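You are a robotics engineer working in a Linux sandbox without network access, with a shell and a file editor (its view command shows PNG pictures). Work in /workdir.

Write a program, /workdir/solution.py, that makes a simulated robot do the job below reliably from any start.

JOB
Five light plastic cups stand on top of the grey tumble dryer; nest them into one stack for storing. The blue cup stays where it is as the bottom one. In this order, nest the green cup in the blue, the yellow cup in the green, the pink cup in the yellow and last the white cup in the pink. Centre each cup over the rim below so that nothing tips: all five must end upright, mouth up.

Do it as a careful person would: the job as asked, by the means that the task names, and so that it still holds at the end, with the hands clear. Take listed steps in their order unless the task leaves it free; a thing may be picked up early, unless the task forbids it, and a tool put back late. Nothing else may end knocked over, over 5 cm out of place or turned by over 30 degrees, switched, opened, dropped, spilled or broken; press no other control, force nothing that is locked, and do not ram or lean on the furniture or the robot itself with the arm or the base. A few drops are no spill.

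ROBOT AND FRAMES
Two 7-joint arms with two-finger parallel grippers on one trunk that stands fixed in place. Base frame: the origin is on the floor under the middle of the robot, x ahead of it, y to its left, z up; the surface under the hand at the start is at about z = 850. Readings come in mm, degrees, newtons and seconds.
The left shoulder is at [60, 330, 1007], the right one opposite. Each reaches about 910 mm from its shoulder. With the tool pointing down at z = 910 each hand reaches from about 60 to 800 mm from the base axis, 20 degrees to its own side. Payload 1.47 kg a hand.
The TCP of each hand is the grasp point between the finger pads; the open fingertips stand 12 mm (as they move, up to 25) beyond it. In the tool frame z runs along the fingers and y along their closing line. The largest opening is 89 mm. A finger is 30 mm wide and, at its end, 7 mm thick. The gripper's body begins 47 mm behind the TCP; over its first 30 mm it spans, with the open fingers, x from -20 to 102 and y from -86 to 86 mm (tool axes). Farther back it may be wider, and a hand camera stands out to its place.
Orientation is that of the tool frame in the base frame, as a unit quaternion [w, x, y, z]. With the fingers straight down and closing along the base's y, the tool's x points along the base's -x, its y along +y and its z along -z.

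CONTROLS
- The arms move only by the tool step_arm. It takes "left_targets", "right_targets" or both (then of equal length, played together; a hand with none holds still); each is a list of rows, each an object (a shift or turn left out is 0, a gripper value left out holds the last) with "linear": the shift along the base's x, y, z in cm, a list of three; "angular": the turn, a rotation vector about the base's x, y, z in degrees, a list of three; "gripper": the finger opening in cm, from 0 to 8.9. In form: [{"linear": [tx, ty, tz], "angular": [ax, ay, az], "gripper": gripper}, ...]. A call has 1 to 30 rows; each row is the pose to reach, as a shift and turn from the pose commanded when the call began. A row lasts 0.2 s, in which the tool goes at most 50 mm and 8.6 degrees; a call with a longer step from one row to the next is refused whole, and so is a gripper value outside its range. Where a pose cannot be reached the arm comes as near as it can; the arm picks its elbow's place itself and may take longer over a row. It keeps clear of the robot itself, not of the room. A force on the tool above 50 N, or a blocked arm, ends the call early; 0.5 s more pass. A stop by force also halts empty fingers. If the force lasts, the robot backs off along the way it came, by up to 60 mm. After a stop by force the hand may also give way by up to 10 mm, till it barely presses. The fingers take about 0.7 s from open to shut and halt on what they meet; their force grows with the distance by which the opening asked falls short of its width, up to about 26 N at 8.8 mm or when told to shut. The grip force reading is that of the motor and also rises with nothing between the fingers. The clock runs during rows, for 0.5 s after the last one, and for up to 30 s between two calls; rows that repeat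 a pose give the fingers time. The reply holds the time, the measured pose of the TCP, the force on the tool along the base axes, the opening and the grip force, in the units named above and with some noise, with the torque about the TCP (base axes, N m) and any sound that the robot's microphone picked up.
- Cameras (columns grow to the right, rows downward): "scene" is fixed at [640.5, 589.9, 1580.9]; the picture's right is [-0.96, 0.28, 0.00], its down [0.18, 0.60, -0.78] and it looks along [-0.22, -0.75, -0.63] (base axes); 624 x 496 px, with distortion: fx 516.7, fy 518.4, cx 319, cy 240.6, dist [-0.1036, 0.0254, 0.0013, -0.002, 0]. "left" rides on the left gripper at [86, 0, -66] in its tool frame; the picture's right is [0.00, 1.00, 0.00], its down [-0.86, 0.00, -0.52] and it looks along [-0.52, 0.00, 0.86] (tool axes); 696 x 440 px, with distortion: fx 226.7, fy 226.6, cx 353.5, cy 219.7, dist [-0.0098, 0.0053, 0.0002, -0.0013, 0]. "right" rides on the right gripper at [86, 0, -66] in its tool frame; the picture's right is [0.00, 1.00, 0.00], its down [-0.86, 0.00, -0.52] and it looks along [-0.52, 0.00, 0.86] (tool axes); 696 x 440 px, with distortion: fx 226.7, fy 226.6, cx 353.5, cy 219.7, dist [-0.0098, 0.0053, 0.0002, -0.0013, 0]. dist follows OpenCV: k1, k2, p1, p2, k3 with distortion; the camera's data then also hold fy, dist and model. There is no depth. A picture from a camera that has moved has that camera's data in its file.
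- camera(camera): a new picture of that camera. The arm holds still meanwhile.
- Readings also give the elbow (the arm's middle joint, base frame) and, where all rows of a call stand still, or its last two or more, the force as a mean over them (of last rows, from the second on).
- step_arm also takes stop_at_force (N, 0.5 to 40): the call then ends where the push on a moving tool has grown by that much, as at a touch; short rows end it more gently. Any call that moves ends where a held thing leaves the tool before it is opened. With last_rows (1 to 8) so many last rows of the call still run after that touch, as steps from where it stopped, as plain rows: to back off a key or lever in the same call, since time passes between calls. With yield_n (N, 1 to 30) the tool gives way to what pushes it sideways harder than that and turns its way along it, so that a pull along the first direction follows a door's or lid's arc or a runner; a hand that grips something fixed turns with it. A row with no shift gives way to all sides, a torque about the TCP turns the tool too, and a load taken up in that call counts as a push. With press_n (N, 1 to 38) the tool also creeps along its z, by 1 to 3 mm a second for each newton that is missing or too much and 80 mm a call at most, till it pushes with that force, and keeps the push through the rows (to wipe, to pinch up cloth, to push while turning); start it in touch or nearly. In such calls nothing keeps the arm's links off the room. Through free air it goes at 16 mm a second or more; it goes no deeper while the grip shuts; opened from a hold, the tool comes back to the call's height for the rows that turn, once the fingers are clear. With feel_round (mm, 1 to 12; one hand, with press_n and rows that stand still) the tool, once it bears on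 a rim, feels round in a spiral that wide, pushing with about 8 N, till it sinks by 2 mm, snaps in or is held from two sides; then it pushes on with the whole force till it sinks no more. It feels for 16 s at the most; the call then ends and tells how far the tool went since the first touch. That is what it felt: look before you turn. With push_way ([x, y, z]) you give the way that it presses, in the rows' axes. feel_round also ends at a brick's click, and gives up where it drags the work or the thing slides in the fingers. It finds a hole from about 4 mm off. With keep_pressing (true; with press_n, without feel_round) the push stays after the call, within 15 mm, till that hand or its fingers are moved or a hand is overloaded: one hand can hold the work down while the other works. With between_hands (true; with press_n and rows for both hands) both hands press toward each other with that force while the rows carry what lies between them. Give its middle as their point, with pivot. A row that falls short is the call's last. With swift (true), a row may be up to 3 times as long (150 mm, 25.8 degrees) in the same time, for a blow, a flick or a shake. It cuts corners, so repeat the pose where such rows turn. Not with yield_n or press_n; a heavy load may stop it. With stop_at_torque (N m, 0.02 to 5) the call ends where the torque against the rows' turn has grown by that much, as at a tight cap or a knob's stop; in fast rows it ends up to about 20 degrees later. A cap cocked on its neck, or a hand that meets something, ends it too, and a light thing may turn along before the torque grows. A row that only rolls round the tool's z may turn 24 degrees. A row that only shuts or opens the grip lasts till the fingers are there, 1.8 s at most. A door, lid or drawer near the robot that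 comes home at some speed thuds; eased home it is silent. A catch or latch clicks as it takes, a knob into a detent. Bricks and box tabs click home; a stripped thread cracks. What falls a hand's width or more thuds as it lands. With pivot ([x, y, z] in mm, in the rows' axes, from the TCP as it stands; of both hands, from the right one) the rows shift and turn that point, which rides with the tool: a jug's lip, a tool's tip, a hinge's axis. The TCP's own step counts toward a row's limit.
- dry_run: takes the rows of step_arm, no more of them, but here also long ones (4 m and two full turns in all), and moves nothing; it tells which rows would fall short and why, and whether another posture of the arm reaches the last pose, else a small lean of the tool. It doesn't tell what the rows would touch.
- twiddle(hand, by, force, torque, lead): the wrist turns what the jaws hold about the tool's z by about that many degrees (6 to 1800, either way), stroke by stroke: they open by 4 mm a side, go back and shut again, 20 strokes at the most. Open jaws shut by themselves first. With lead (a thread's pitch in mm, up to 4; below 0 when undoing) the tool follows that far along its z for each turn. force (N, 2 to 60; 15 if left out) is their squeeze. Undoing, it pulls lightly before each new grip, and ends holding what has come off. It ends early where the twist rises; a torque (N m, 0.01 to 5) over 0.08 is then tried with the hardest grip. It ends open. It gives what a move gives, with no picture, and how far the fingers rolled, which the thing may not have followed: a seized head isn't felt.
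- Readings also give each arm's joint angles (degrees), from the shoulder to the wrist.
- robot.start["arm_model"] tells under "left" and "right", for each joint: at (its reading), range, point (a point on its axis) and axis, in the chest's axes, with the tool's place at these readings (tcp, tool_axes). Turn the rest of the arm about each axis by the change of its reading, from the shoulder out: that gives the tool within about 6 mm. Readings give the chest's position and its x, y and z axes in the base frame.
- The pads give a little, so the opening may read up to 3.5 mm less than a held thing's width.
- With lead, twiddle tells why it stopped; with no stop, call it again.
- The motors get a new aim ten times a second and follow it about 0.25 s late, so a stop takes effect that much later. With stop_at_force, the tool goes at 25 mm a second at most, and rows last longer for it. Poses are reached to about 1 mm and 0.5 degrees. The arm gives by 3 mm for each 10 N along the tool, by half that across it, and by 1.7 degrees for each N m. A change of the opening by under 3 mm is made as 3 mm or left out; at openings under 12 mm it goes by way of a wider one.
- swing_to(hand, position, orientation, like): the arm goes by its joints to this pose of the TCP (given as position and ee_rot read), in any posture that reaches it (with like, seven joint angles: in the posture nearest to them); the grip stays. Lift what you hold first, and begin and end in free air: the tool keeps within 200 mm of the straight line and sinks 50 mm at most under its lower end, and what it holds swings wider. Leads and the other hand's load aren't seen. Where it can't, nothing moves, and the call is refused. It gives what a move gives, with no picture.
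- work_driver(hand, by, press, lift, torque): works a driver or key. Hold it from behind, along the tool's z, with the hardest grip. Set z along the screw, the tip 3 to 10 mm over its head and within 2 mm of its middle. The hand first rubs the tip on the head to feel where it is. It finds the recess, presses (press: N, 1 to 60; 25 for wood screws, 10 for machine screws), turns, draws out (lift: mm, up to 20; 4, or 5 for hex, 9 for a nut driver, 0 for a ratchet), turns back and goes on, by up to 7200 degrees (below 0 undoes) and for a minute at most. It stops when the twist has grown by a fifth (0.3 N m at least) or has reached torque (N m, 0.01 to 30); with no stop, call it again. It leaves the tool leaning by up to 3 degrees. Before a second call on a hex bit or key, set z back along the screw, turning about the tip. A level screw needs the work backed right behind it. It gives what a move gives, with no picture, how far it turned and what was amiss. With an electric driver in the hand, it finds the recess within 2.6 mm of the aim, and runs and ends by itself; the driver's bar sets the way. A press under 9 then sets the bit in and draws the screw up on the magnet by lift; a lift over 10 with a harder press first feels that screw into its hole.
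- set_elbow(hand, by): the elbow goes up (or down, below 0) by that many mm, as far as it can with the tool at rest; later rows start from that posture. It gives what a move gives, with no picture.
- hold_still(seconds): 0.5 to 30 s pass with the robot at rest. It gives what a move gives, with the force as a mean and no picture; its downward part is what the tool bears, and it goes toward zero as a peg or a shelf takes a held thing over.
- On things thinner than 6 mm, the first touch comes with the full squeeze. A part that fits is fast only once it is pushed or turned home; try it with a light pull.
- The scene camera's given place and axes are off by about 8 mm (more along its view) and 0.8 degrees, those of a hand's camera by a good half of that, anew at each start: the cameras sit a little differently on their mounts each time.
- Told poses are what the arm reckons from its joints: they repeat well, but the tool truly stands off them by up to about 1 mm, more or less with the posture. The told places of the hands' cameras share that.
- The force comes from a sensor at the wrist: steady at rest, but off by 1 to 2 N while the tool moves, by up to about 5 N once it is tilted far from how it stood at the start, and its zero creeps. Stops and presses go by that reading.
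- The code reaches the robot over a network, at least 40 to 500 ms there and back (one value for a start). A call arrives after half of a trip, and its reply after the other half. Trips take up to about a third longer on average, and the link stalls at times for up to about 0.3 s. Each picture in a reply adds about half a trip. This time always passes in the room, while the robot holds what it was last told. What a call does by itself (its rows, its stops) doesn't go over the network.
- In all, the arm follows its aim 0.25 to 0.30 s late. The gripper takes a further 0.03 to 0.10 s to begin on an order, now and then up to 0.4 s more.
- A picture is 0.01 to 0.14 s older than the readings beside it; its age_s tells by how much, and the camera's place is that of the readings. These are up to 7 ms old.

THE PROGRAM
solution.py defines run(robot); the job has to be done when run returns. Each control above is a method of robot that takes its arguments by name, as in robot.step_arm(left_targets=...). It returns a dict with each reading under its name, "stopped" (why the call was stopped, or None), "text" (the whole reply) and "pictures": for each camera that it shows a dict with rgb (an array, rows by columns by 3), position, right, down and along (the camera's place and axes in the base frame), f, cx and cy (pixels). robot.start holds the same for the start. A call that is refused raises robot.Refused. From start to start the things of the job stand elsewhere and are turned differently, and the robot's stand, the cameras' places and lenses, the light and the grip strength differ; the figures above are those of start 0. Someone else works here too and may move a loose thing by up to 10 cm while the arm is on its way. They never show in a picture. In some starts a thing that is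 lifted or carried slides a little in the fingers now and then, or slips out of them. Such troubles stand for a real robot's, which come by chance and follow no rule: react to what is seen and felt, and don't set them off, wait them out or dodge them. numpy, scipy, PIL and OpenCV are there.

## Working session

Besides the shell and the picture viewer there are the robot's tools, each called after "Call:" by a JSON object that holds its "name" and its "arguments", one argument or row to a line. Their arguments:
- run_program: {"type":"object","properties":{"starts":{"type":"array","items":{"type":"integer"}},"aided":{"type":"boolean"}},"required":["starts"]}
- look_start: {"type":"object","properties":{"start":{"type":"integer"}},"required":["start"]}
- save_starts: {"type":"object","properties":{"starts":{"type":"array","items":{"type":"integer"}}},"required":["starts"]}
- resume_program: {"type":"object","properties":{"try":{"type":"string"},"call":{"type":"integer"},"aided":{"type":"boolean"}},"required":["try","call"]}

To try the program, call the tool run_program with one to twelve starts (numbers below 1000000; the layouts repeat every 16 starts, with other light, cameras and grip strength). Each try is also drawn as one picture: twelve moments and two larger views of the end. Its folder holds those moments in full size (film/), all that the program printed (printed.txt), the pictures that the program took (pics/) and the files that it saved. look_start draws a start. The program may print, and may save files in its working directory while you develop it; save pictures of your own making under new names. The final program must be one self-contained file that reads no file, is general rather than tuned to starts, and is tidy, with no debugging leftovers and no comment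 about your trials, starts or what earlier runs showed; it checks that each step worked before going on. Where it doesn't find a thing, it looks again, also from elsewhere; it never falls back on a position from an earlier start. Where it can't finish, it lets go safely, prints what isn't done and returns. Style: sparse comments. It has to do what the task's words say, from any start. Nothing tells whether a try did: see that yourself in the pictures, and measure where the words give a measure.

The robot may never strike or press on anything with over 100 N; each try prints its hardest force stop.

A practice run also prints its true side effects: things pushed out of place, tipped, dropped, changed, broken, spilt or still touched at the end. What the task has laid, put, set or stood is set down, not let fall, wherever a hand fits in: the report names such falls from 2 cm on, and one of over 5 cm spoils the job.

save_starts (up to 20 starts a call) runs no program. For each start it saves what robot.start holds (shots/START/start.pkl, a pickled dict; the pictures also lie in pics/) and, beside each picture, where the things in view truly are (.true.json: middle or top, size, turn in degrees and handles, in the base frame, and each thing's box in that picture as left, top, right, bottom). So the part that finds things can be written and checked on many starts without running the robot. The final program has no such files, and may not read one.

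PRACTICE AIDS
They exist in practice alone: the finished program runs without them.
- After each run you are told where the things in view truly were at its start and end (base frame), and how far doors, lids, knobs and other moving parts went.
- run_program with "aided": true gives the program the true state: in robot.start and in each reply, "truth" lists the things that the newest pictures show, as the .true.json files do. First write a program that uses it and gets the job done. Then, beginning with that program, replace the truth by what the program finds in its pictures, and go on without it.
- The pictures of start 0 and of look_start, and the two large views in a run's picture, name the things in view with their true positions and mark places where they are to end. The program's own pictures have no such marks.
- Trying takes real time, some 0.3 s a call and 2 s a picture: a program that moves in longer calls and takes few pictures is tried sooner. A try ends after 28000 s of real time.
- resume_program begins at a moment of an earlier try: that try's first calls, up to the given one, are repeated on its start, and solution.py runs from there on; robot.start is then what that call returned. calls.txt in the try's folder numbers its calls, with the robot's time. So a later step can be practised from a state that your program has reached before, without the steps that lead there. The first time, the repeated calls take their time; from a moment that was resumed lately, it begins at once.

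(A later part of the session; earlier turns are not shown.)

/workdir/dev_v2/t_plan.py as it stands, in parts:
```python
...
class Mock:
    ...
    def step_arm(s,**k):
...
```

```bash
cd /workdir; for s in 4 10; do echo "=== $s"; cut -c1-230 runs/018_start$s/log.txt | grep -v -E "q err|swing|travel|resync|SETBACK" | awk '/ plan /{ if (match($0,/\] \[[0-9.]+\] \[/)) { r=substr($0,RSTART+3,RLENGTH-6)+0; if (r>25) next } } {print}' | cut -c1-200; done
```

```text
=== 4
[0 0s] find white 0.9 (array([ 505.8, -160.8, 850. ]), 'standing', array([0., 0., 1.]))
[22 56s] obs 1 srllrslr b:0.93(2.3,0.9,-0.0) g:0.93(2.4,0.2,0.0) y:0.93(2.7,0.7,0.0) p:0.94(1.6,0.2,0.0) w:0.95(2.1,1.2,0.0)
[25 56s] obs 2 lrs b:0.96(2.6,0.8,-0.0) g:0.97(2.6,0.4,0.0) y:0.96(2.6,0.9,0.0) p:0.97(1.9,0.1,0.0) w:0.95(2.3,0.9,0.0)
[25 56s] plan green left nest [ -0.1 6.3 1.7 -15.8 -38.4 12.6 0. 74. -84.4 -23. -15.7 -67.2 558.6 -11.2] [0.8] [279. 67. 31. 227. 309. 79. 48. 39.] [4.5]
[25 56s] plan green right nest [ 0.7 0.9 10.5 -8.2 29. 25.2 0. 74. 10.4 8.6 25.7 -84.2 558.6 -11.2] [2.2] [ 41. 66. 33. 148. 304. 50. 50. 39.] [6.5]
[29 69s] obs 3 ls b:0.99(2.5,0.7,-0.0) g:0.99(2.3,0.3,0.0) y:0.97(2.5,1.0,0.0) p:0.98(1.5,0.1,0.0) w:0.98(2.1,1.1,0.0)
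[31 73s] obs 4 l b:0.99(2.1,1.0,-0.0) g:0.95(2.1,0.2,0.0) y:0.95(2.7,0.9,0.0) p:-(1.5,0.1,0.0) w:-(2.1,1.1,0.0) ['pink', 'white']
[34 80s] gripped 72.8 69.2
[38 82s] obs 5 lrs b:0.92(2.1,0.5,-0.0) g:0.94(2.1,0.1,-0.6)L0.2/0 y:0.94(2.4,1.0,0.0) p:0.97(1.5,0.5,0.0) w:0.95(2.0,1.0,0.0)
[38 82s] carry nest [-84.4 -23. -15.7 -67.2 558.6 -11.2] [0.6] [278. 66. 31. 225. 339. 80. 85. 40.]
[39 86s] STOP stopped in row 5 (left hand): the held thing left the tool; the commanded pose is now the at [596.8, 81.3, 1024.7] [384.8, -236.8, 1290.4] grip before (18.4, 0.0)
[39 86s] INJECT drop green [598. 82. 949.7]
[47 98s] low share green None
[47 98s] find green 0.94 (array([675.6, 78.8, 880.1]), 'lying', array([ 0.8, -0.5, 0.1]))
[47 98s] obs 6 lrs b:0.96(2.5,0.7,-0.0) y:0.96(2.6,0.9,0.0) p:0.96(1.7,0.3,0.0) w:0.95(2.3,0.9,0.0) g:0.99(2.5,0.1,-0.8)L85.9/86
[47 98s] plan green left lay [ -0. 1.3 3.9 -10.5 -32.7 13. 2.9 79.5 -146.2 4.1 -63.3 -131.4 470.5 8.9] [13.5] [236. 33. 29. 78. 308. 38. 47. 38.] [8.4]
[47 98s] plan green left lay [ -0.2 -110.5 5.2 -76.2 147.3 -14.2 -3.5 34.7 -19.3 29.4 24.2 -113.3 467.3 -57.3] [18.8] [249. 30. 16. 119. 244. 33. 26. 27.] [16.]
[47 98s] plan green right lay [ 0.9 -98.8 126.7 -84.9 147.3 -3.9 -17.5 48.4 50.7 3.1 16.7 112.9 464.4 2.5] [19.2] [ 41. 17. 27. 102. 215. 21. 23. 35.] [12.9]
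[51 133s] obs 7 ls b:0.94(2.4,0.6,-0.0) y:0.92(2.5,0.8,0.0) p:0.97(1.7,0.1,0.0) w:0.86(2.4,1.7,0.0) g:0.96(1.5,-0.4,-0.6)L85.9/86
[53 137s] obs 8 l b:0.67(2.6,0.7,-0.0) y:0.64(2.5,0.7,0.0) p:-(1.7,0.1,0.0) w:-(2.4,1.7,0.0) g:1.0(1.3,-0.3,-0.4)L85.9/86 ['pink', 'white']
[56 145s] gripped 68.9 64.5
[60 147s] obs 9 lrs b:0.88(2.3,0.7,-0.0) y:0.92(2.6,1.1,0.0) p:0.97(1.8,0.6,0.0) w:0.91(1.8,0.7,0.0) g:0.9(2.1,0.4,0.3)L86.0/86
[60 147s] carry lay [-145. -10.8 8.7 -116.2 469.6 12.2] [12.9] [248. 33. 32. 77. 337. 69. 64. 39.]
[65 157s] slip? [ 2.7 2.1 -0.4] [ 0.2 -0.3 -0. ] False
[65 157s] obs 10 lrs b:0.93(2.2,0.6,-0.0) y:0.97(2.1,0.7,0.0) p:0.94(1.6,0.3,0.0) w:0.97(1.9,1.1,0.0) g:0.82(1.8,0.6,-0.1)L85.9/86
[68 166s] STOP stopped in row 11 (left hand): the force on the tool changed by as much as was asked; the at [435.2, -11.5, 889.1] [384.8, -236.9, 1290.4] grip before (18.5, 0.1)
[68 166s] set down [-0.1 -0.8 0.4]
[76 181s] obs 11 lrs b:0.97(2.4,0.7,-0.1) y:0.96(2.5,0.9,0.0) p:0.96(1.8,0.2,0.0) w:0.96(2.3,0.9,0.0) g:0.89(2.0,0.2,-0.8)L85.9/86
[76 181s] plan green left stand [ 0.1 -5.8 -0.7 -55.6 -145. -18.9 1.2 74. 8.6 3.3 -22.5 -28.7 437.5 -27.2] [12.2] [233. 32. 40. 75. 259. 84. 34. 29.] [8.9]
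[76 181s] plan green left stand [ -0.3 2. -5. -2.1 35. 40.1 1.1 74. -177.5 8.4 -25.8 -18.6 429.9 8.4] [16.9] [205. 30. 23. 65. 310. 121. 25. 39.] [9.4]
[76 181s] plan green right stand [ 0.1 -118.8 147.6 -110.7 215. -33.5 9.7 74. -0.1 -6.1 -48.3 59.5 438.4 -17.8] [24.7] [ 23. 16. 31. 122. 247. 83. 15. 33.] [14.8]
[76 181s] plan green right stand [ 0.5 -7.6 1.9 -35.3 35. 38.4 -0.8 74. 117.7 0.7 1.8 -20.5 437.2 -31.4] [12.7] [ 41. 30. 39. 89. 256. 123. 32. 38.] [6.]
[76 181s] plan green left lay [ 0.1 -21.1 3.1 -50.7 -145. 0.4 4.3 79.3 -22.6 -3. 42.4 -12.5 378. -16.5] [24.7] [239. 33. 9. 121. 265. 29. 52. 39.] [8.3]
[76 181s] plan green left lay [ 0. -5. 14.3 -25. 35. 2.6 0.2 85.4 -27.6 -16.7 -4.7 13.5 473. -53.4] [11.5] [245. 30. 35. 98. 261. 104. 36. 38.] [7.8]
[76 181s] plan green right lay [ -0.2 -182. 194.7 -118.9 215. -26.1 13.7 79.6 160. -35.5 -20.4 20. 473.7 -56.6] [17.2] [ 39. 22. 41. 91. 250. 79. 19. 39.] [11.1]
[76 181s] plan green right lay [ 0.3 -11.6 9.6 -47.8 35. 1.7 0.7 85. -7.2 -6.7 -5.5 14.3 477.6 -38.5] [11.7] [ 41. 30. 33. 166. 278. 150. 31. 39.] [6.5]
[82 210s] obs 12 rs b:0.97(1.7,0.3,-0.1) y:1.0(2.2,0.7,0.0) p:0.98(1.2,-0.1,0.0) w:0.96(1.9,1.5,0.0) g:1.0(1.9,0.3,-0.7)L85.9/86
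[84 214s] obs 13 r b:-(1.7,0.3,-0.1) y:-(2.2,0.7,0.0) p:-(1.2,-0.1,0.0) w:0.87(0.8,1.6,0.0) g:1.0(1.5,-0.1,-0.7)L85.9/86 ['pink', 'blue', 'yellow']
[87 222s] gripped 73.6 69.2
[91 224s] obs 14 lrs b:0.99(1.6,0.4,-0.1) y:1.0(1.9,0.8,0.0) p:0.95(0.9,-0.1,0.0) w:0.93(1.4,1.2,0.0) g:0.85(1.7,0.3,-0.6)L86.3/86
[91 224s] carry lay [-15.5 -8.4 0.2 3.4 478.9 -44.1] [11.8] [106. 30. 31. 138. 302. 196. 29. 39.]
[96 232s] obs 15 lrs b:0.99(1.7,0.6,-0.1) y:0.94(1.7,0.6,0.0) p:0.95(0.8,-0.1,0.0) w:0.97(1.2,0.8,0.0) g:0.79(1.6,0.8,0.1)L85.9/86
[99 241s] STOP stopped in row 11 (right hand): the force on the tool changed by as much as was asked; the at [396.7, 274.4, 1295.2] [399.8, -22.7, 892.3] grip before (0.0, 18.1)
[99 241s] set down [ 0.2 -0. -0.5]
[107 253s] obs 16 lrs b:0.99(2.1,0.6,-0.1) y:0.95(2.2,0.8,0.0) p:0.96(1.3,0.0,0.0) w:0.96(1.8,0.8,0.0) g:0.87(1.5,0.0,-0.8)L85.9/86
[107 253s] plan green left stand [ 0. -41. 5.4 -85.3 -195. -22. -0.8 74. -70.6 -15.6 -1.9 37.1 431.5 -33.1] [12.7] [267. 32. 29. 113. 243. 104. 33. 39.] [9.7]
[107 253s] plan green left stand [ -0.1 -1.3 -8.8 3. -15. 40.9 1. 74. -153.5 -52. 57.9 51.2 433. -6.9] [14.7] [246. 30. 38. 77. 307. 173. 37. 38.] [6.9]
[107 253s] plan green right stand [ 0.3 -79.6 122.9 -82.2 165. -19.1 -2.3 74. 70.2 -1.3 -21.6 -22.2 432.3 -20.3] [12.8] [ 46. 30. 31. 113. 240. 100. 29. 37.] [9.5]
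[107 253s] plan green right stand [ -0.1 -17.7 10.3 -9. -15. 38.5 0.7 74. 101.6 -25.8 9.8 21.7 438. -30.8] [12.8] [ 46. 31. 29. 76. 267. 74. 34. 38.] [6.6]
[107 253s] plan green left lay [ 0.1 -32.8 4.2 -81.4 -195. 0.8 5.3 84.2 -135.1 -21.8 -11.7 46.7 455. 23.3] [15.8] [236. 32. 33. 65. 248. 111. 21. 40.] [7.6]
[107 253s] plan green left lay [ -0.1 4.6 2.1 -13.8 -15. 2.7 0.4 85.2 6.4 6.1 -12.8 -12.2 477.2 -28.4] [11.7] [252. 30. 30. 100. 302. 111. 29. 38.] [5.8]
[107 253s] plan green right lay [ 0.1 -150.4 82.4 -66. 165. -4.4 0.4 84.8 126.7 -2.8 -3. -27.3 460.4 -66. ] [12.] [ 41. 33. 36. 117. 275. 143. 51. 39.] [7.3]
[107 253s] plan green right lay [ -0. 10.7 -19.9 -25.4 -15. 4.6 -1.4 82.7 -27. 0.4 -3.8 -10.6 475.7 -47.6] [11.6] [ 46. 30. 33. 105. 306. 122. 29. 39.] [5.4]
[111 276s] obs 17 rs b:0.96(1.7,0.9,-0.1) y:0.92(1.9,0.5,0.0) p:0.98(1.1,-0.1,0.0) w:0.98(1.6,1.2,0.0) g:0.97(1.8,0.0,-0.7)L85.9/86
[113 280s] obs 18 r b:-(1.7,0.9,-0.1) y:0.55(1.1,0.7,0.0) p:-(1.1,-0.1,0.0) w:-(1.6,1.2,0.0) g:1.0(1.6,-0.2,-0.8)L85.9/86 ['pink', 'blue', 'white']
[116 288s] gripped 73.6 69.2
[120 290s] obs 19 lrs b:0.99(1.8,0.8,-0.1) y:0.94(1.7,0.9,0.0) p:0.95(0.8,0.0,0.0) w:0.96(1.3,0.9,0.0) g:0.81(1.5,-0.4,-1.3)L86.1/86
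[120 290s] carry lay [-18.9 -4.2 6.3 -8. 477.1 -48.3] [11.6] [110. 30. 34. 129. 302. 203. 30. 39.]
[125 296s] obs 20 lrs b:0.98(1.6,0.9,-0.1) y:0.94(1.8,0.8,0.0) p:0.94(0.8,0.0,0.0) w:0.94(1.3,0.9,0.0) g:0.81(1.5,0.5,-0.5)L85.9/86
[128 305s] STOP stopped in row 11 (right hand): the force on the tool changed by as much as was asked; the at [396.7, 274.3, 1295.2] [399.7, -22.3, 892.4] grip before (0.1, 18.4)
[128 305s] set down [ 0.5 -0.2 -1.2]
[136 318s] obs 21 lrs b:0.97(2.1,0.7,-0.1) y:0.95(2.3,0.9,0.0) p:0.96(1.3,0.1,-0.0) w:0.96(1.9,0.8,0.0) g:0.88(2.0,0.3,-0.7)L85.9/86
[136 318s] plan green left stand [ -0. -33.8 23.4 -70.1 -199.1 -22.3 -0.2 74. -61.1 -31.1 9.4 27.6 436.6 -30. ] [12.5] [278. 34. 29. 120. 233. 93. 26. 36.] [10.3]
[136 318s] plan green left stand [ -0. -5.2 7.4 5.2 -19.1 40.4 0.5 74. 122.4 -8.4 31. 85.9 426.6 1.8] [16.2] [278. 31. 27. 111. 274. 157. 34. 37.] [7.6]
[136 318s] plan green right stand [ -0.1 -144.8 85. -87.2 160.9 -18. 0.2 74. -19.2 -6.3 -9.2 22.2 437.1 -28. ] [13.1] [ 44. 34. 36. 121. 265. 150. 25. 21.] [10.4]
[136 318s] plan green right stand [ -0.1 0. -1.8 -11.7 -19.1 38. 0.4 74. 122.2 -20.8 -0.7 33.7 435.4 -32.7] [12.9] [ 48. 31. 28. 96. 296. 116. 39. 38.] [6.9]
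[136 318s] plan green left lay [ -0.1 -28.4 9.5 -67.9 -199.1 -1.8 -5.1 66.1 -159.7 -9.4 56.4 41.8 469.8 0.3] [13.6] [239. 32. 38. 78. 220. 71. 29. 40.] [7.7]
[136 318s] plan green left lay [ -0.1 -5.1 0.1 -21.6 -19.1 6.6 -1.1 84.5 -1.1 -9.7 -4.7 11.3 477.8 -34.8] [11.7] [265. 30. 35. 105. 309. 132. 33. 39.] [5.7]
[136 318s] plan green right lay [ 0.4 -217.2 44. -22.4 160.9 -5.2 -4.5 82.7 152.2 2.1 -4.4 -31.4 477.7 -51.1] [12.1] [ 43. 33. 34. 167. 243. 148. 47. 39.] [8.1]
[136 318s] plan green right lay [ -0.1 -3.3 -16.1 -33.7 -19.1 3.9 3.9 83.1 -21.6 -5.4 4.1 7.8 474.8 -47.3] [11.7] [ 48. 30. 38. 119. 296. 149. 35. 39.] [5.7]
[140 341s] obs 22 ls b:0.95(1.8,0.6,-0.1) y:0.93(2.1,0.5,0.0) p:0.99(1.2,-0.2,0.0) w:0.96(1.6,1.0,0.0) g:1.0(2.5,0.3,-0.6)L85.9/86
[142 344s] obs 23 l b:-(1.8,0.6,-0.1) y:0.77(1.4,-0.1,0.0) p:-(1.2,-0.2,0.0) w:-(1.6,1.0,0.0) g:1.0(2.3,0.1,-0.5)L85.9/86 ['pink', 'blue', 'white']
[145 352s] gripped 73.6 69.2
[149 354s] slip? [ 1.9 0.2 -1.1] [0.6 1.2 2. ] False
[149 354s] obs 24 lrs b:0.97(1.6,0.6,-0.1) y:0.9(1.9,0.4,0.0) p:0.99(1.0,-0.1,0.0) w:0.97(1.5,0.6,0.0) g:0.85(2.4,-0.1,-0.1)L84.9/83
[149 354s] carry lay [ 1.7 -8.5 -6.9 6.6 478.9 -32.9] [11.7] [260. 30. 33. 98. 323. 180. 30. 39.]
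[154 361s] obs 25 lrs b:0.98(1.6,0.4,-0.1) y:0.92(1.8,0.4,0.0) p:0.99(1.0,0.0,0.0) w:0.98(1.6,0.7,0.0) g:0.88(2.1,-0.1,-0.5)L85.0/84
[157 371s] set down [ 0.4 0.2 -9.5]
[165 384s] obs 26 lrs b:0.98(2.2,0.6,-0.1) y:0.96(2.4,0.7,0.0) p:0.96(1.5,-0.0,0.0) w:0.94(2.1,0.6,0.0) g:0.9(3.3,0.9,-1.0)L85.9/86
[165 384s] plan green left stand [ -0. -27.6 15.5 -66.1 -174.1 -23.7 -0.5 74. 25.7 -4.6 -7.7 18.7 435.9 -31.6] [12.2] [206. 32. 36. 86. 244. 93. 39. 34.] [10.3]
[165 384s] plan green left stand [ -0. 10.9 2.3 -8.7 5.9 38. 1. 74. -176. -19.4 46.8 23.1 432.1 -13.4] [13.6] [253. 30. 37. 79. 313. 176. 36. 39.] [7.8]
[165 384s] plan green right stand [ 0.3 -174.9 137.6 -35.3 185.9 -21.2 -1.4 74. 53.1 -27.4 -18.8 30. 438.3 -26.3] [12.6] [ 45. 31. 31. 150. 216. 92. 26. 35.] [11.5]
[165 384s] plan green right stand [ -0.1 -2.2 -11. 1.4 5.9 39.3 -1.9 74. 111.3 -17.5 7.8 20.5 434.3 -31.3] [12.7] [ 48. 28. 37. 76. 269. 108. 33. 38.] [6.6]
[165 384s] plan green left lay [ 0.1 -29.9 3.7 -44.7 -174.1 -1.5 4.6 71.2 -87.1 -10.7 20.3 -2.5 418.4 69.4] [23.4] [221. 33. 27. 57. 251. 92. 46. 40.] [7.5]
[165 384s] plan green left lay [ 0.1 -17.2 15.2 -53.9 5.9 11.2 1.6 82.3 -15.9 -1.3 -10.6 -12.3 478.6 -37.2] [11.9] [247. 30. 33. 80. 275. 164. 37. 36.] [7.]
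[165 384s] plan green right lay [ 0.7 -87.7 124.7 -22.7 185.9 -27. 2.9 52.4 111.2 6.6 -6.1 -11.5 451.5 -84.7] [13.2] [ 37. 33. 32. 103. 231. 45. 32. 31.] [11.1]
[165 384s] plan green right lay [ 0.1 -2.7 2.1 -39.8 5.9 2.5 -0.2 86.1 -7.1 -4.1 -10.2 13.5 479.8 -36.7] [11.5] [ 48. 30. 32. 165. 281. 155. 32. 37.] [6.3]
[169 405s] obs 27 rs b:1.0(1.9,0.6,-0.1) y:0.93(1.9,0.5,0.0) p:0.98(1.1,-0.2,0.0) w:0.96(1.6,1.3,0.0) g:1.0(2.5,0.4,-0.9)L85.9/86
[171 408s] obs 28 r b:-(1.9,0.6,-0.1) y:-(1.9,0.5,0.0) p:-(1.1,-0.2,0.0) w:-(1.6,1.3,0.0) g:1.0(1.5,0.4,-0.9)L85.9/86 ['pink', 'blue', 'yellow', 'white']
[174 416s] gripped 73.6 69.2
[175 418s] STOP stopped in row 5 (right hand): the held thing left the tool; the commanded pose is now the at [398.4, 268.9, 1294.1] [387.8, -36.5, 952.0] grip before (0.2, 18.4)
[183 430s] low share green None
[183 430s] find green 0.92 (array([470.1, -34.9, 880. ]), 'lying', array([-1. , 0. , 0.1]))
[183 430s] obs 29 lrs b:0.99(2.3,0.6,-0.1) y:0.96(2.4,0.8,0.0) p:0.96(1.5,0.0,-0.0) w:0.94(2.1,0.8,0.0) g:0.97(3.2,1.2,-0.8)L85.9/86
[183 430s] plan green left stand [ 0. -33.2 2.2 -81.5 -180.2 -15.6 1.6 74. -66.5 -14. 7.4 -21.8 436.4 -35.1] [12.3] [265. 32. 32. 121. 256. 112. 22. 38.] [8.6]
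[183 430s] plan green left stand [ -0.1 -13.6 1.4 13. -0.2 41.2 -0.5 74. -168.6 -4.8 28. -19.8 434.3 -15.3] [13.2] [247. 31. 40. 79. 313. 156. 35. 38.] [7.6]
[183 430s] plan green right stand [ 0.7 -181.1 119. -68.1 179.8 -21.9 -0.6 74. 10.2 -9.8 -0.5 -16.6 436.6 -30.8] [12.2] [ 45. 32. 41. 148. 238. 114. 33. 36.] [12.1]
[183 430s] plan green right stand [ 0. -4.4 -12.6 -9.7 -0.2 40.1 0.2 74. 105.1 -14.5 -9. 16.9 436.4 -35. ] [12.6] [ 45. 31. 38. 72. 272. 91. 33. 37.] [6.9]
[183 430s] plan green left lay [ -0. -10.5 0.3 -39.4 -180.2 0.6 -0.7 80.7 -138. -61.1 36.4 11.8 471.8 21.2] [13.8] [238. 33. 34. 67. 234. 70. 44. 40.] [7.3]
[183 430s] plan green left lay [ 0.1 -16. -3.1 -14.9 -0.2 4.4 0.4 80.9 9.5 -7.4 7.5 -7.5 478.8 -26.9] [11.5] [251. 30. 34. 102. 300. 114. 31. 39.] [5.6]
[183 430s] plan green right lay [ 0.3 -130.9 143.7 -5.9 179.8 -7.9 -0. 68.9 155.7 -12.7 25.7 -27.5 474.7 -33.8] [12.4] [ 42. 33. 35. 134. 248. 59. 37. 39.] [8.8]
[183 430s] plan green right lay [ 0.1 -12.4 -19.2 -35.2 -0.2 3.2 -0.9 87. -28. 7. 16.8 -24.2 474.8 -57.6] [11.7] [ 45. 30. 31. 113. 301. 150. 43. 39.] [6.3]
[187 455s] obs 30 ls b:0.99(1.9,0.5,-0.1) y:0.92(2.0,0.3,-0.0) p:0.99(1.2,-0.3,-0.0) w:0.96(1.7,1.0,0.0) g:1.0(1.9,1.0,-0.7)L85.9/86
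[189 458s] obs 31 l b:-(1.9,0.5,-0.1) y:-(2.0,0.3,-0.0) p:-(1.2,-0.3,-0.0) w:-(1.7,1.0,0.0) g:1.0(1.2,0.3,-0.7)L85.9/86 ['pink', 'blue', 'yellow', 'white']
[192 466s] gripped 72.8 69.2
[193 468s] STOP stopped in row 5 (left hand): the held thing left the tool; the commanded pose is now the at [386.9, -36.1, 950.7] [379.2, -236.5, 1295.5] grip before (18.1, 0.0)
[201 481s] low share green None
[201 481s] find green 0.94 (array([468.9, -53.5, 880. ]), 'lying', array([-1. , 0. , 0.1]))
[201 481s] obs 32 lrs b:0.98(2.3,0.5,-0.1) y:0.96(2.5,0.7,0.0) p:0.96(1.6,-0.0,-0.0) w:0.92(2.2,0.7,0.0) g:0.99(4.1,1.4,-0.8)L85.9/86
[201 481s] plan green left stand [ 0.1 -17.6 -3.1 -79.5 -182.4 -15.5 0.2 74. -68.7 -8.8 -9.1 25.3 435.5 -36.8] [12.3] [247. 34. 30. 101. 255. 97. 24. 38.] [8.6]
[201 481s] plan green left stand [ 0. 6.5 -5.9 12.3 -2.4 41.9 1.9 74. -158.6 -3.4 21.3 24. 433.1 -12.6] [13.5] [237. 28. 42. 68. 308. 147. 39. 38.] [7.4]
[201 481s] plan green right stand [ 0.4 -117.7 143.9 -65.2 177.6 -20. 2.3 74. 70.8 -21.1 1.3 28.8 433. -18.9] [12.9] [ 44. 30. 31. 119. 245. 88. 30. 39.] [10.1]
[201 481s] plan green right stand [ 0. -6.6 0.4 -16. -2.4 40.2 -1. 74. 108.8 2.8 7.1 31.9 435. -34.8] [12.6] [ 45. 30. 36. 72. 265. 103. 32. 36.] [7.]
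[201 481s] plan green left lay [ 0.1 -55.6 -1.9 -67.6 -182.4 -1.3 -2.8 82.2 -129. 3.3 -18.5 17.8 459.4 39.8] [14.6] [226. 33. 34. 65. 249. 109. 47. 40.] [6.8]
[201 481s] plan green left lay [ 0.1 -5.1 -19.9 -26.8 -2.4 2.5 1.7 85.6 21.6 0.7 -0.2 -9.6 475.8 -17.3] [11.5] [224. 30. 32. 80. 307. 112. 30. 39.] [5.8]
[201 481s] plan green right lay [ 0.4 -123.2 111.4 -122.1 177.6 -4.1 5.4 82.1 135.1 7.4 1.2 -34.2 469.2 -70.6] [13.6] [ 37. 32. 38. 130. 277. 154. 41. 39.] [8.1]
< truncated lines 119-127 >
....3 -35.3] [13.2] [245. 23. 33. 99. 255. 117. 28. 38.] [8.5]
[219 531s] plan green left stand [ -0. -3.2 -3.1 -18.7 -3.6 38.4 -0.6 74. -154.7 25.3 59. -29. 434.2 -14.3] [13.6] [237. 31. 42. 72. 302. 146. 42. 38.] [7.5]
[219 531s] plan green right stand [ 0.4 -128.4 118.9 -71.6 176.4 -15.3 1.2 74. 63.4 -7.1 -16.4 25. 436.4 -14.2] [13.] [ 43. 33. 34. 162. 226. 121. 25. 38.] [9.8]
[219 531s] plan green right stand [ 0.2 -3.9 -6. 9.3 -3.6 38.8 -2.2 74. 120.3 0.3 9.8 17.6 437.9 -36.8] [13.1] [ 45. 28. 49. 89. 251. 126. 31. 39.] [6.9]
[219 531s] plan green left lay [ 0.1 -32.8 8.7 -48.8 -183.6 2.1 4.5 75.8 -125.7 -8.1 -29.8 -3.6 448.1 42.6] [16.6] [234. 33. 46. 64. 253. 113. 38. 40.] [7.]
[219 531s] plan green left lay [ 0.1 -1.3 -8. -6.1 -3.6 5.8 2.2 79.7 20.7 -25.6 0.4 -16.1 476.9 -21.9] [12.1] [223. 30. 34. 80. 302. 116. 32. 39.] [5.8]
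[219 531s] plan green right lay [ 0.3 -139.1 127.4 -34.3 176.4 -2.8 3.6 65.1 113.6 17.1 -8.6 -2. 448.6 -79.9] [12.9] [ 39. 33. 33. 101. 256. 101. 41. 38.] [8.5]
[219 531s] plan green right lay [ 0.3 -11.6 -3.5 -44.1 -3.6 4.1 0.2 85.1 -2.7 -0.2 2.4 -7.5 478. -32.9] [11.9] [ 45. 30. 35. 181. 268. 160. 33. 39.] [6.2]
[225 558s] obs 36 rs b:0.99(1.8,0.4,-0.1) y:0.94(1.8,0.5,0.0) p:0.99(1.2,-0.5,-0.0) w:0.94(1.4,0.5,0.0) g:1.0(1.9,0.9,0.1)L85.9/87
[227 561s] obs 37 r b:-(1.8,0.4,-0.1) y:-(1.8,0.5,0.0) p:-(1.2,-0.5,-0.0) w:-(1.4,0.5,0.0) g:1.0(0.9,0.5,-0.1)L85.9/87 ['pink', 'blue', 'yellow', 'white']
[230 569s] gripped 73.6 69.2
[231 572s] STOP stopped in row 5 (right hand): the held thing left the tool; the commanded pose is now the at [397.8, 270.8, 1286.3] [354.7, -52.4, 952.0] grip before (0.0, 18.0)
[239 584s] low share green None
[239 584s] find green 0.94 (array([413.4, -82.8, 879.9]), 'lying', array([-1. , 0.2, 0.1]))
[239 584s] obs 38 lrs b:0.99(2.2,0.5,-0.1) y:0.96(2.4,0.7,0.0) p:0.96(1.6,-0.2,-0.0) w:0.9(2.0,0.6,0.0) g:1.0(3.7,1.2,0.1)L85.9/87
[239 584s] plan green left stand [ -0. -27.1 11.6 -84.1 -193.2 -18.3 1.1 74. -66.2 -4.2 -22. 16.9 433.9 -32. ] [12.8] [233. 32. 34. 101. 256. 124. 25. 39.] [8.9]
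[239 584s] plan green left stand [ -0.1 6.2 -1.6 -10.5 -13.2 41.2 -0.7 74. -166.9 -14.8 27.9 -20.3 434.7 -26.6] [13.5] [240. 30. 51. 70. 302. 162. 42. 37.] [7.4]
[239 584s] plan green right stand [ 0.1 -113.3 94.2 -108.5 166.8 -17.9 -0.4 74. -16.8 40.1 28. 41.2 435.4 -35.6] [13.7] [ 43. 34. 51. 136. 242. 175. 27. 21.] [10.8]
[239 584s] plan green right stand [ 0. 6.1 0.8 4.2 -13.2 39. -0.3 74. 125.1 1.8 -12.8 28.9 435.6 -32.7] [13.2] [ 43. 31. 51. 96. 227. 137. 25. 39.] [7.]
[239 584s] plan green left lay [ 0.3 -35.4 3.8 -55.9 -193.2 -2.9 1.4 72.1 -95.4 -50.9 -7.1 21.5 439.4 48.4] [17.3] [208. 33. 26. 59. 243. 81. 36. 39.] [8.3]
[239 584s] plan green left lay [ 0.1 -8. 5.1 -11.9 -13.2 3.1 -1.3 79.1 9.3 5.9 12.4 20.7 477.1 -25.6] [12.1] [237. 30. 31. 92. 302. 129. 38. 39.] [6.]
[239 584s] plan green right lay [ -0.1 -102.7 141.3 -111.7 166.8 0.7 -0. 66. 125.3 -0.2 -11.6 -15.9 458.1 -72. ] [12.8] [ 38. 33. 45. 113. 263. 167. 41. 40.] [7.6]
[239 584s] plan green right lay [ 0.1 -5.8 -3.7 -10.6 -13.2 0.9 -1.4 79.5 -28.1 10.7 -10.4 13.7 473.8 -53.3] [12.1] [ 43. 30. 38. 114. 255. 130. 26. 39.] [5.8]
[243 608s] obs 39 rs b:0.99(2.0,0.4,-0.1) y:0.92(2.0,0.4,0.0) p:0.98(1.5,-0.4,-0.0) w:0.95(1.9,0.5,0.0) g:1.0(2.4,0.9,-0.1)L85.9/87
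[245 611s] obs 40 r b:-(2.0,0.4,-0.1) y:-(2.0,0.4,0.0) p:-(1.5,-0.4,-0.0) w:-(1.9,0.5,0.0) g:1.0(1.4,0.5,-0.3)L85.9/87 ['pink', 'blue', 'yellow', 'white']
[248 619s] gripped 73.6 69.2
[252 621s] slip? [ 1.4 0.1 -1.8] [0.3 0.1 2.3] False
[252 621s] obs 41 lrs b:0.98(2.2,0.4,-0.1) y:1.0(2.5,0.5,0.0) p:0.95(1.5,-0.5,-0.0) w:0.94(2.0,0.4,0.0) g:0.77(1.2,0.6,-1.3)L84.8/83
[252 621s] carry lay [-24.8 -3. -10. 8.8 475.5 -54. ] [12.1] [104. 30. 38. 122. 288. 193. 26. 39.]
[254 628s] STOP stopped in row 5 (right hand): the held thing left the tool; the commanded pose is now the at [397.8, 270.9, 1286.3] [401.9, -20.0, 974.2] grip before (0.0, 17.9)
[262 640s] low share green None
[262 640s] find green 0.92 (array([424.2, -38.9, 880. ]), 'lying', array([-0.9, 0.5, 0.1]))
[262 640s] obs 42 lrs b:0.97(2.4,0.4,-0.1) y:0.96(2.8,0.7,0.0) p:0.97(1.8,-0.1,-0.0) w:0.93(2.3,0.6,0.0) g:0.98(3.1,1.0,0.2)L85.9/87
[262 640s] plan green left stand [ -0. -49.9 32.4 -88.3 -207. -24.2 -0.5 74. -68.1 0.8 5.8 21.1 436.7 -33.3] [12.5] [288. 32. 36. 139. 243. 138. 25. 38.] [9.8]
[262 640s] plan green left stand [ 0.4 -4. 5.7 -3.7 -27. 48.7 0.3 74. -153.4 -17.2 -33.4 -13.5 422.1 27.8] [21.9] [248. 29. 47. 91. 233. 169. 28. 38.] [7.2]
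[262 640s] plan green right stand [ 0.3 -105.2 62. -72. 153. -17.3 -0.8 74. -16.3 24.1 33.4 13. 435.2 -29.9] [12.6] [ 43. 28. 51. 131. 281. 148. 27. 30.] [10.]
[262 640s] plan green right stand [ -0. -5.6 3.4 3.3 -27. 40.6 0.4 74. 120.8 -2.1 -8.8 15.3 436.1 -30.4] [12.9] [ 43. 30. 50. 84. 284. 120. 28. 39.] [7.1]
[262 640s] plan green left lay [ -0.2 -46.7 27.3 -77.4 -207. -14.2 -0.4 76.6 -120.3 -20.9 -10.6 -5.5 451.7 65.4] [20.8] [239. 33. 26. 66. 240. 127. 23. 39.] [8.3]
[262 640s] plan green left lay [ 0.5 -7. 2.1 -26.7 -27. 5.8 0.1 82.8 -6.3 -5.2 8.4 2.7 478.1 -35.3] [11.8] [273. 30. 35. 124. 298. 154. 29. 39.] [6.1]
[262 640s] plan green right lay [ 0.1 -103. 84. -35.6 153. -0.7 3.1 84.6 111.7 -12.5 -14.5 -13.7 449.9 -74. ] [12.] [ 43. 33. 40. 94. 288. 131. 44. 40.] [6.8]
[262 640s] plan green right lay [ 0.1 -8.5 -12.1 -30.6 -27. 2.5 0.8 77.2 -17.7 -10.7 7.6 10. 477.4 -48.1] [11.7] [ 43. 30. 36. 137. 289. 142. 34. 39.] [6.]
[266 665s] obs 43 rs b:0.98(2.1,0.4,-0.1) y:0.89(1.9,0.5,0.0) p:0.98(1.5,-0.3,-0.0) w:0.95(2.0,0.6,0.0) g:1.0(2.7,0.7,0.1)L85.9/87
[268 668s] low share yellow 0.42063602681896534
[268 668s] find yellow 0.33 (array([492.2, 106. , 880. ]), 'lying', array([0.2, 1. , 0.1]))
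[268 668s] obs 44 r b:-(2.1,0.4,-0.1) y:0.41(1.9,0.5,0.0) p:-(1.5,-0.3,-0.0) w:-(2.0,0.6,0.0) g:1.0(2.0,0.2,-0.1)L85.9/87 ['pink', 'blue', 'yellow', 'white']
[271 677s] gripped 73.6 69.2
[275 679s] obs 45 lrs b:0.98(2.0,0.6,-0.1) y:0.94(2.2,0.7,0.0) p:0.95(1.4,-0.2,-0.0) w:0.93(1.9,0.6,0.0) g:0.81(1.7,0.5,-0.6)L86.3/87
[275 679s] carry lay [-30.5 -7. -0.8 -5.9 472.2 -57.5] [11.8] [103. 30. 40. 112. 307. 193. 29. 39.]
[280 685s] obs 46 lrs b:0.95(1.8,0.6,-0.1) y:0.92(2.2,0.6,0.0) p:0.95(1.1,-0.2,-0.0) w:0.94(1.8,0.7,0.0) g:0.65(2.4,0.9,-0.7)L86.3/86
[283 694s] STOP stopped in row 12 (right hand): the force on the tool changed by as much as was asked; the at [397.8, 270.8, 1286.3] [406.6, -18.8, 891.8] grip before (0.0, 18.2)
[283 694s] set down [ 0.4 -0.8 -1. ]
[291 706s] obs 47 lrs b:0.97(2.3,0.6,-0.1) y:0.96(2.6,0.8,0.0) p:0.96(1.6,-0.0,-0.0) w:0.93(2.2,0.7,0.0) g:0.92(2.5,0.6,-0.7)L85.9/86
[291 706s] plan green left stand [ -0.5 -46.5 15.6 -74.4 -210.8 -23.6 -1.2 74. -77.1 -25.1 17.7 -17.6 433.9 -35.6] [12.8] [278. 32. 28. 126. 241. 104. 23. 39.] [10.]
[291 706s] plan green left stand [ 0.5 -4.6 -1. -12.9 -30.8 38.2 0. 74. -149.4 -23.4 31.9 -22. 434.2 -13.8] [13.3] [222. 32. 43. 67. 295. 155. 40. 39.] [6.6]
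[291 706s] plan green right stand [ -0.1 -108.6 74.6 -116.4 149.2 -21.3 0.2 74. -1.7 21.3 15.7 -27.6 435.1 -27.4] [13.9] [ 42. 34. 38. 146. 268. 155. 29. 19.] [9.7]
[291 706s] plan green right stand [ -0. 4.7 6.2 -7.5 -30.8 40.7 -0.6 74. 132.2 -30.3 21.9 -18.3 433.1 -32.5] [12.9] [ 44. 31. 31. 92. 308. 130. 33. 39.] [7.4]
[291 706s] plan green left lay [ -0.3 -56.9 27.1 -91.1 -210.8 -23.4 -6.3 84.7 -139.1 -3.6 9.2 17.1 461.2 19.5] [14.] [232. 32. 31. 67. 238. 119. 27. 40.] [8.4]
[291 706s] plan green left lay [ 0.8 -4.4 0.1 -23.8 -30.8 4.3 0.7 85.2 -30.2 1.8 5.7 -12.8 472.4 -53.5] [11.5] [275. 30. 35. 120. 257. 133. 34. 39.] [6.6]
[291 706s] plan green right lay [ 0.1 -111.6 81.6 -35.4 149.2 -8.8 3.4 79.7 99.8 -6.6 20.7 13.3 429.5 -84.8] [15.5] [ 38. 33. 40. 96. 275. 102. 49. 40.] [7.]
[291 706s] plan green right lay [ 0.1 18.2 -3.7 -47. -30.8 4.6 0.4 88. -36.1 -2.2 -2.4 6. 474.9 -52.9] [11.7] [ 44. 30. 35. 105. 308. 127. 32. 39.] [5.4]
[295 730s] obs 48 rs b:0.96(1.8,0.8,-0.1) y:0.93(2.1,0.6,0.0) p:0.98(1.3,-0.2,-0.0) w:0.93(1.8,1.1,0.0) g:1.0(2.6,0.9,-0.5)L85.9/86
[297 733s] obs 49 r b:0.83(1.2,1.3,-0.2) y:0.68(1.6,0.3,0.0) p:-(1.3,-0.2,-0.0) w:-(1.8,1.1,0.0) g:1.0(2.3,0.7,-0.5)L85.9/86 ['pink', 'white']
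[300 741s] gripped 73.6 69.2
[304 744s] obs 50 lrs b:0.98(1.6,0.9,-0.2) y:0.94(1.9,0.8,0.0) p:0.95(0.9,0.1,-0.0) w:0.96(1.6,1.0,0.0) g:0.74(1.6,-0.1,-0.8)L86.0/86
[304 744s] carry lay [-38. 0.9 -1.1 1.1 469.4 -61.3] [11.6] [105. 30. 37. 104. 321. 191. 30. 40.]
[309 750s] obs 51 lrs b:0.96(1.5,0.9,-0.2) y:0.93(1.9,0.8,-0.0) p:0.95(0.9,0.2,-0.0) w:0.94(1.6,1.0,0.0) g:0.67(1.9,0.3,-0.5)L86.1/86
[312 759s] STOP stopped in row 11 (right hand): the force on the tool changed by as much as was asked; the at [397.8, 270.8, 1286.3] [403.9, -9.2, 892.6] grip before (0.1, 18.7)
[312 759s] set down [ 0.2 0.8 -0.5]
=== 10
[0 0s] find white 0.79 (array([ 698.9, -199. , 850. ]), 'standing', array([0., 0., 1.]))
[17 43s] obs 1 srllrslr b:0.88(0.1,0.6,-0.0) g:0.91(0.4,0.3,0.0) y:0.95(0.4,0.6,0.0) p:0.92(-0.1,-0.4,-0.0) w:0.86(0.2,0.5,0.0)
[20 43s] obs 2 lrs b:0.89(0.3,0.6,-0.0) g:0.93(0.5,0.2,-0.0) y:0.95(0.4,0.5,0.0) p:0.95(0.1,-0.3,-0.0) w:0.81(0.2,0.2,0.0)
[20 43s] plan green left nest [ 0.1 0.7 -7.3 8.2 -44. 30.1 0. 74. -64.5 7.7 17.5 13.4 715.3 -34.4] [1.5] [240. 52. 31. 328. 310. 25. 49. 38.] [4.5]
[20 43s] plan green right nest [ -0.1 -3.4 -0.1 -6.8 22.9 44. 0. 74. -12. 27. 7.2 -75.3 715.3 -34.4] [2.7] [ 68. 70. 27. 160. 308. 28. 47. 38.] [6.2]
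[24 55s] obs 3 ls b:1.0(0.3,0.5,-0.0) g:0.99(0.4,0.0,0.0) y:0.88(0.5,-0.2,0.0) p:0.9(-0.3,0.3,-0.0) w:0.97(0.1,1.1,0.0)
[26 57s] obs 4 l b:1.0(0.3,0.8,-0.0) g:1.0(0.4,-0.2,0.0) y:0.7(0.5,-0.1,0.0) p:-(-0.3,0.3,-0.0) w:0.8(0.2,1.0,0.0) ['pink']
[29 63s] gripped 73.2 69.2
[33 65s] obs 5 lrs b:0.9(0.2,0.5,-0.0) g:0.78(0.5,-0.0,0.6)L0.4/0 y:0.61(-0.2,-0.1,0.0) p:0.93(-0.0,0.1,-0.0) w:0.93(0.2,0.9,0.0)
[33 65s] carry nest [-64.5 7.7 17.5 13.4 715.3 -34.4] [0.8] [265. 52. 32. 329. 349. 25. 60. 38.]
[34 68s] INJECT drop green [726.3 79.3 924.1]
[42 78s] low share green None
[42 78s] find green 0.89 (array([772. , 73.2, 880. ]), 'lying', array([ 0.9, -0.5, 0.1]))
[42 78s] obs 6 lrs b:0.91(0.2,0.4,-0.0) y:0.96(0.2,0.5,0.0) p:0.95(-0.0,-0.2,-0.0) w:0.83(0.1,0.3,0.0) g:0.95(-0.2,0.8,-0.8)L85.9/86
[42 78s] plan green left lay [ -0.6 7.4 25.9 4.1 -30.7 43.3 -2.6 10.6 -82. 71.6 -31.3 146.6 474.2 24.6] [14.4] [224. 27. 30. 89. 266. 17. 47. 33.] [11.1]
[49 104s] obs 7 ls b:1.0(0.3,0.4,-0.0) y:-(0.2,0.5,0.0) p:0.92(-0.2,0.2,-0.0) w:0.95(0.1,0.9,0.0) g:0.99(-0.3,0.2,-0.8)L85.9/86 ['yellow']
[51 106s] obs 8 l b:1.0(0.5,0.4,-0.0) y:-(0.2,0.5,0.0) p:0.89(-0.6,0.8,-0.0) w:0.8(0.4,0.7,0.0) g:0.99(-0.6,0.0,-0.8)L85.9/86 ['yellow']
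[54 113s] gripped 64.0 60.0
[58 115s] low share yellow 0.42765639582404474
[58 115s] find yellow 0.38 (array([597.6, 36.2, 850. ]), 'standing', array([-0., -0., 1.]))
[58 115s] obs 9 lrs b:0.88(0.4,0.3,-0.0) y:0.43(0.2,0.5,0.0) p:0.94(-0.0,0.4,-0.0) w:0.92(0.4,0.8,0.0) g:0.93(-0.4,0.8,1.0)L85.9/86 ['yellow']
[58 115s] carry lay [-82. 71.6 -31.3 146.6 474.2 24.6] [13.4] [224. 29. 31. 91. 264. 16. 48. 33.]
[63 125s] obs 10 lrs b:0.85(-0.1,0.1,-0.0) y:0.95(0.0,0.2,0.0) p:0.97(-0.2,-0.2,-0.0) w:0.82(0.1,0.3,0.0) g:0.72(-0.2,1.0,0.2)L85.7/86
[66 131s] STOP stopped in row 11 (left hand): the force on the tool changed by as much as was asked; the at [474.4, 17.3, 885.7] [401.1, -265.1, 1287.4] grip before (18.4, 0.0)
[66 131s] set down [ 0.1 -0.1 0.6]
[74 142s] obs 11 lrs b:0.89(0.1,0.2,-0.0) y:0.95(0.2,0.4,0.0) p:0.96(-0.2,-0.4,-0.0) w:0.86(0.0,0.2,0.0) g:0.88(0.5,1.3,-0.8)L85.9/86
[74 142s] plan green left stand [ -0.1 -8.7 17.2 -6.4 -81.4 -14. 2.7 74. 27.5 15. -38.3 -22.7 514.2 -90.3] [1.1] [180. 31. 53. 86. 288. 45. 44. 31.] [8.6]
[74 142s] plan green right stand [ -0.2 -19.4 -27.8 -66.6 -81.4 -14.3 0.5 74. -40.7 12.3 -24. -18.8 514. -95.1] [1.1] [ 55. 34. 47. 162. 284. 105. 34. 39.] [7.4]
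[74 142s] plan green right stand [ 0.4 -13.6 41.9 -6.1 98.6 38. 0.8 74. 122. -9.5 -22.5 27.3 526.6 -97.6] [1.7] [ 49. 31. 45. 134. 308. 138. 47. 39.] [6.]
[79 161s] obs 12 rs b:0.85(0.0,0.1,-0.0) y:0.9(0.3,0.4,0.0) p:0.97(-0.3,-0.4,-0.0) w:0.96(-0.1,0.3,0.0) g:0.96(0.9,1.0,-0.5)L85.9/86
[81 163s] low share blue 0.4191185009764415
[81 163s] find blue 0.44 (array([727. , -23.1, 880. ]), 'lying', array([0.8, 0.6, 0.1]))
[81 163s] obs 13 r b:0.42(0.0,0.1,-0.0) y:0.71(0.0,0.2,0.0) p:-(-0.3,-0.4,-0.0) w:-(-0.1,0.3,0.0) g:0.86(0.7,0.5,-0.2)L85.9/86 ['pink', 'white', 'blue']
[84 170s] gripped 73.2 69.2
[85 172s] STOP stopped in row 5 (right hand): the held thing left the tool; the commanded pose is now the at [402.3, 270.0, 1291.8] [490.4, -48.7, 941.7] grip before (0.0, 18.6)
[93 184s] low share green None
[93 184s] find green 0.84 (array([479.2, 28.6, 880. ]), 'lying', array([ 0.2, -1. , 0.1]))
[93 184s] obs 14 lrs b:0.89(0.1,0.1,-0.1) y:0.95(0.4,0.3,0.0) p:0.96(-0.1,-0.3,-0.0) w:0.9(0.2,0.2,0.0) g:0.88(0.4,1.3,-0.8)L85.9/86
[93 184s] plan green left stand [ 0. -20. 3.7 -18.7 -80.6 -14.8 1.9 74. 19.9 2.2 -43.2 -38.4 514.1 -89.4] [1.2] [216. 32. 53. 101. 290. 40. 44. 32.] [8.7]
[93 184s] plan green right stand [ -0.1 -16.1 -26.6 -57.5 -80.6 -15.9 1. 74. -36.5 10.9 -14.3 21.8 514.3 -90.9] [1.1] [ 55. 33. 46. 170. 279. 95. 36. 39.] [7.2]
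[93 184s] plan green right stand [ 0.5 -13.7 43.1 -12.4 99.4 40.6 -0. 74. 111.1 25.3 -15.3 -37.4 514.9 -88.9] [1.6] [ 49. 32. 38. 123. 303. 106. 46. 39.] [6.5]
[97 202s] obs 15 rs b:0.82(0.1,0.1,-0.1) y:0.89(0.3,0.4,0.0) p:0.97(-0.2,-0.5,-0.0) w:0.97(-0.0,0.3,0.0) g:0.93(0.4,0.7,-0.6)L85.9/86
[99 204s] obs 16 r b:0.45(0.2,-0.0,-0.1) y:0.73(0.0,0.1,0.0) p:-(-0.2,-0.5,-0.0) w:-(-0.0,0.3,0.0) g:0.88(0.3,-0.3,-0.3)L85.9/86 ['pink', 'white']
[102 211s] gripped 72.8 69.2
[103 213s] STOP stopped in row 5 (right hand): the held thing left the tool; the commanded pose is now the at [402.3, 270.0, 1291.8] [490.6, -45.8, 946.0] grip before (0.2, 18.0)
[105 216s] TEXT thud
[111 225s] low share green None
[111 225s] find green 0.0 None
[111 225s] obs 17 lrs b:0.89(0.2,0.1,-0.1) y:0.96(0.3,0.4,0.0) p:0.96(-0.1,-0.4,-0.0) w:0.91(0.1,0.3,0.0) ['green']
[116 236s] low share green None
[116 236s] find green 0.0 None
[116 236s] obs 18 lrsr b:0.89(0.3,0.1,-0.1) y:0.93(0.5,0.6,0.0) p:0.94(-0.1,-0.3,-0.0) w:0.93(0.1,0.5,0.1) ['green']
[121 247s] low share green None
[121 247s] find green 0.0 None
[121 247s] obs 19 lrsr b:0.89(0.3,0.3,-0.1) y:0.93(0.6,0.6,0.0) p:0.95(0.0,-0.2,-0.0) w:0.92(0.3,0.5,0.1) ['green']
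[126 258s] low share green None
[126 258s] find green 0.0 None
[126 258s] obs 20 lrsr b:0.89(0.4,0.3,-0.1) y:0.95(0.5,0.6,0.0) p:0.94(-0.0,-0.1,-0.0) w:0.93(0.2,0.7,0.1) ['green']
[131 268s] low share green None
[131 268s] find green 0.0 None
[131 268s] obs 21 lrsr b:0.88(0.3,0.4,-0.1) y:0.96(0.5,0.6,0.0) p:0.94(0.0,-0.2,-0.0) w:0.91(0.2,0.7,0.1) ['green']
[136 277s] low share green None
[136 277s] find green 0.0 None
[136 277s] obs 22 lrsr b:0.87(0.4,0.3,-0.1) y:0.92(0.5,0.6,0.0) p:0.96(0.1,-0.2,-0.0) w:0.91(0.3,0.5,0.1) ['green']
```

View /workdir/runs/018_start4/film.png

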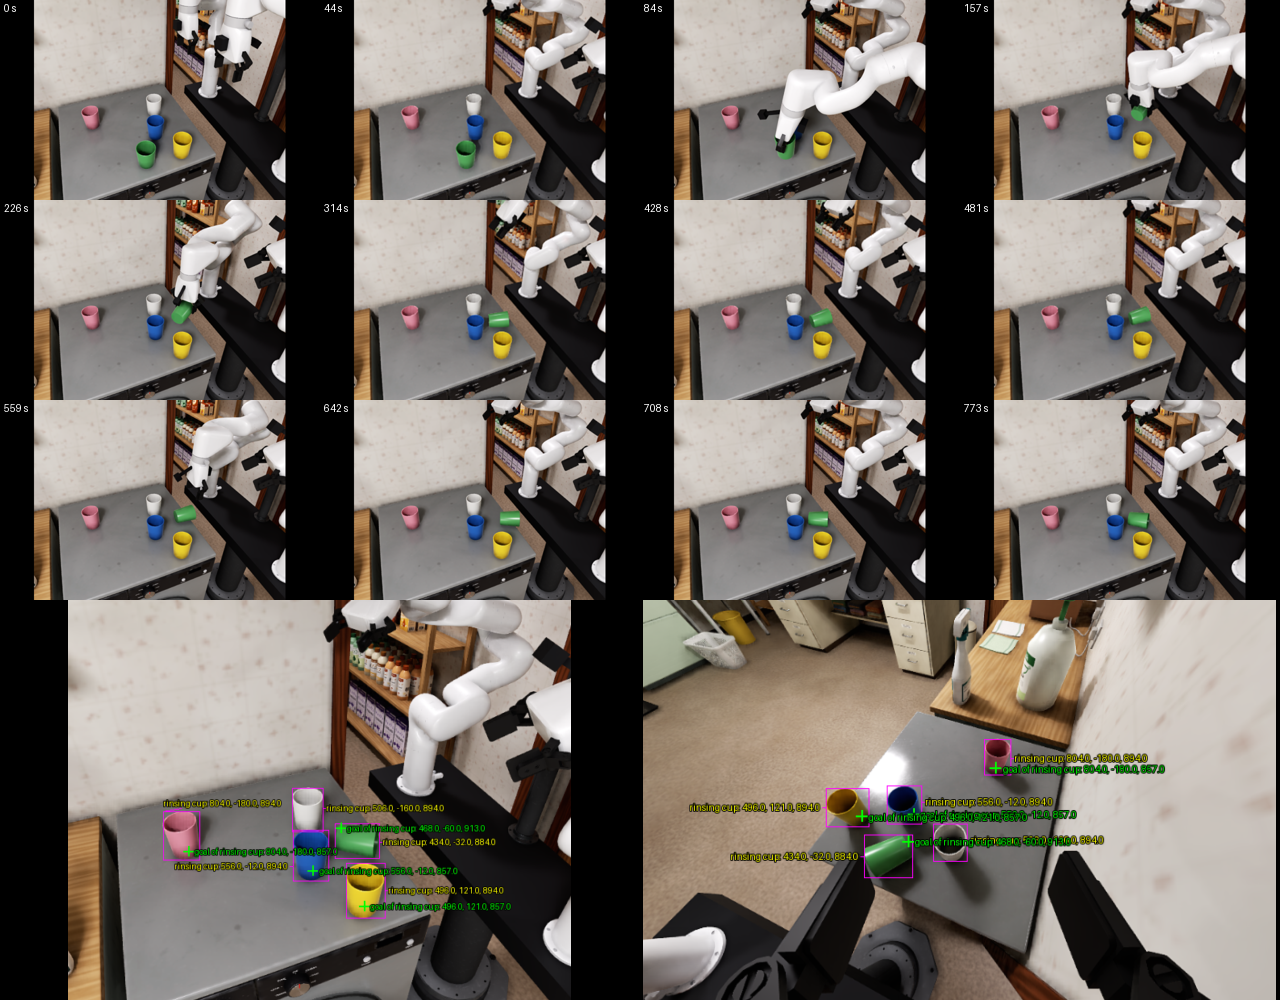

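```bash
cd /workdir && sed -n 80,87p runs/018_start10/calls.txt; cat > solution.py <<'E'
import numpy as np, cv2
def run(robot):
    r = robot.start
    ims = []
    def shot(tag):
        row = []
        for c in ("right", "left", "scene"):
            q = robot.camera(camera=c)
            row.append(cv2.resize(q["pictures"][c]["rgb"][..., ::-1], (696, 440)))
        t = [x for x in q.get("truth", []) if x["name"] == "rinsing cup"]
        p = np.array(q["right_position"])
        t = min(t, key=lambda x: np.linalg.norm(np.array(x["centre"]) - p))
        print(tag, q["right_position"], q["right_grip_width"], q["right_grasp_force"], q["right_wrist_force"], t["centre"], t.get("tilt"))
        ims.append(np.hstack(row))
    shot("start")
    for k in range(6):
        r = robot.step_arm(right_targets=[{"linear": [0, 0, z]} for z in (0.3, 0.7, 1.0)])
        print(r["stopped"])
        shot(k)
    cv2.imwrite("probe.png", np.vstack(ims[::2]))
E
```

```text
80 162.9 s step_arm
81 163.1 s camera
82 164.9 s step_arm
83 168.4 s step_arm
84 170.1 s step_arm
85 171.5 s step_arm
86 173.2 s step_arm
87 175.1 s step_arm
```

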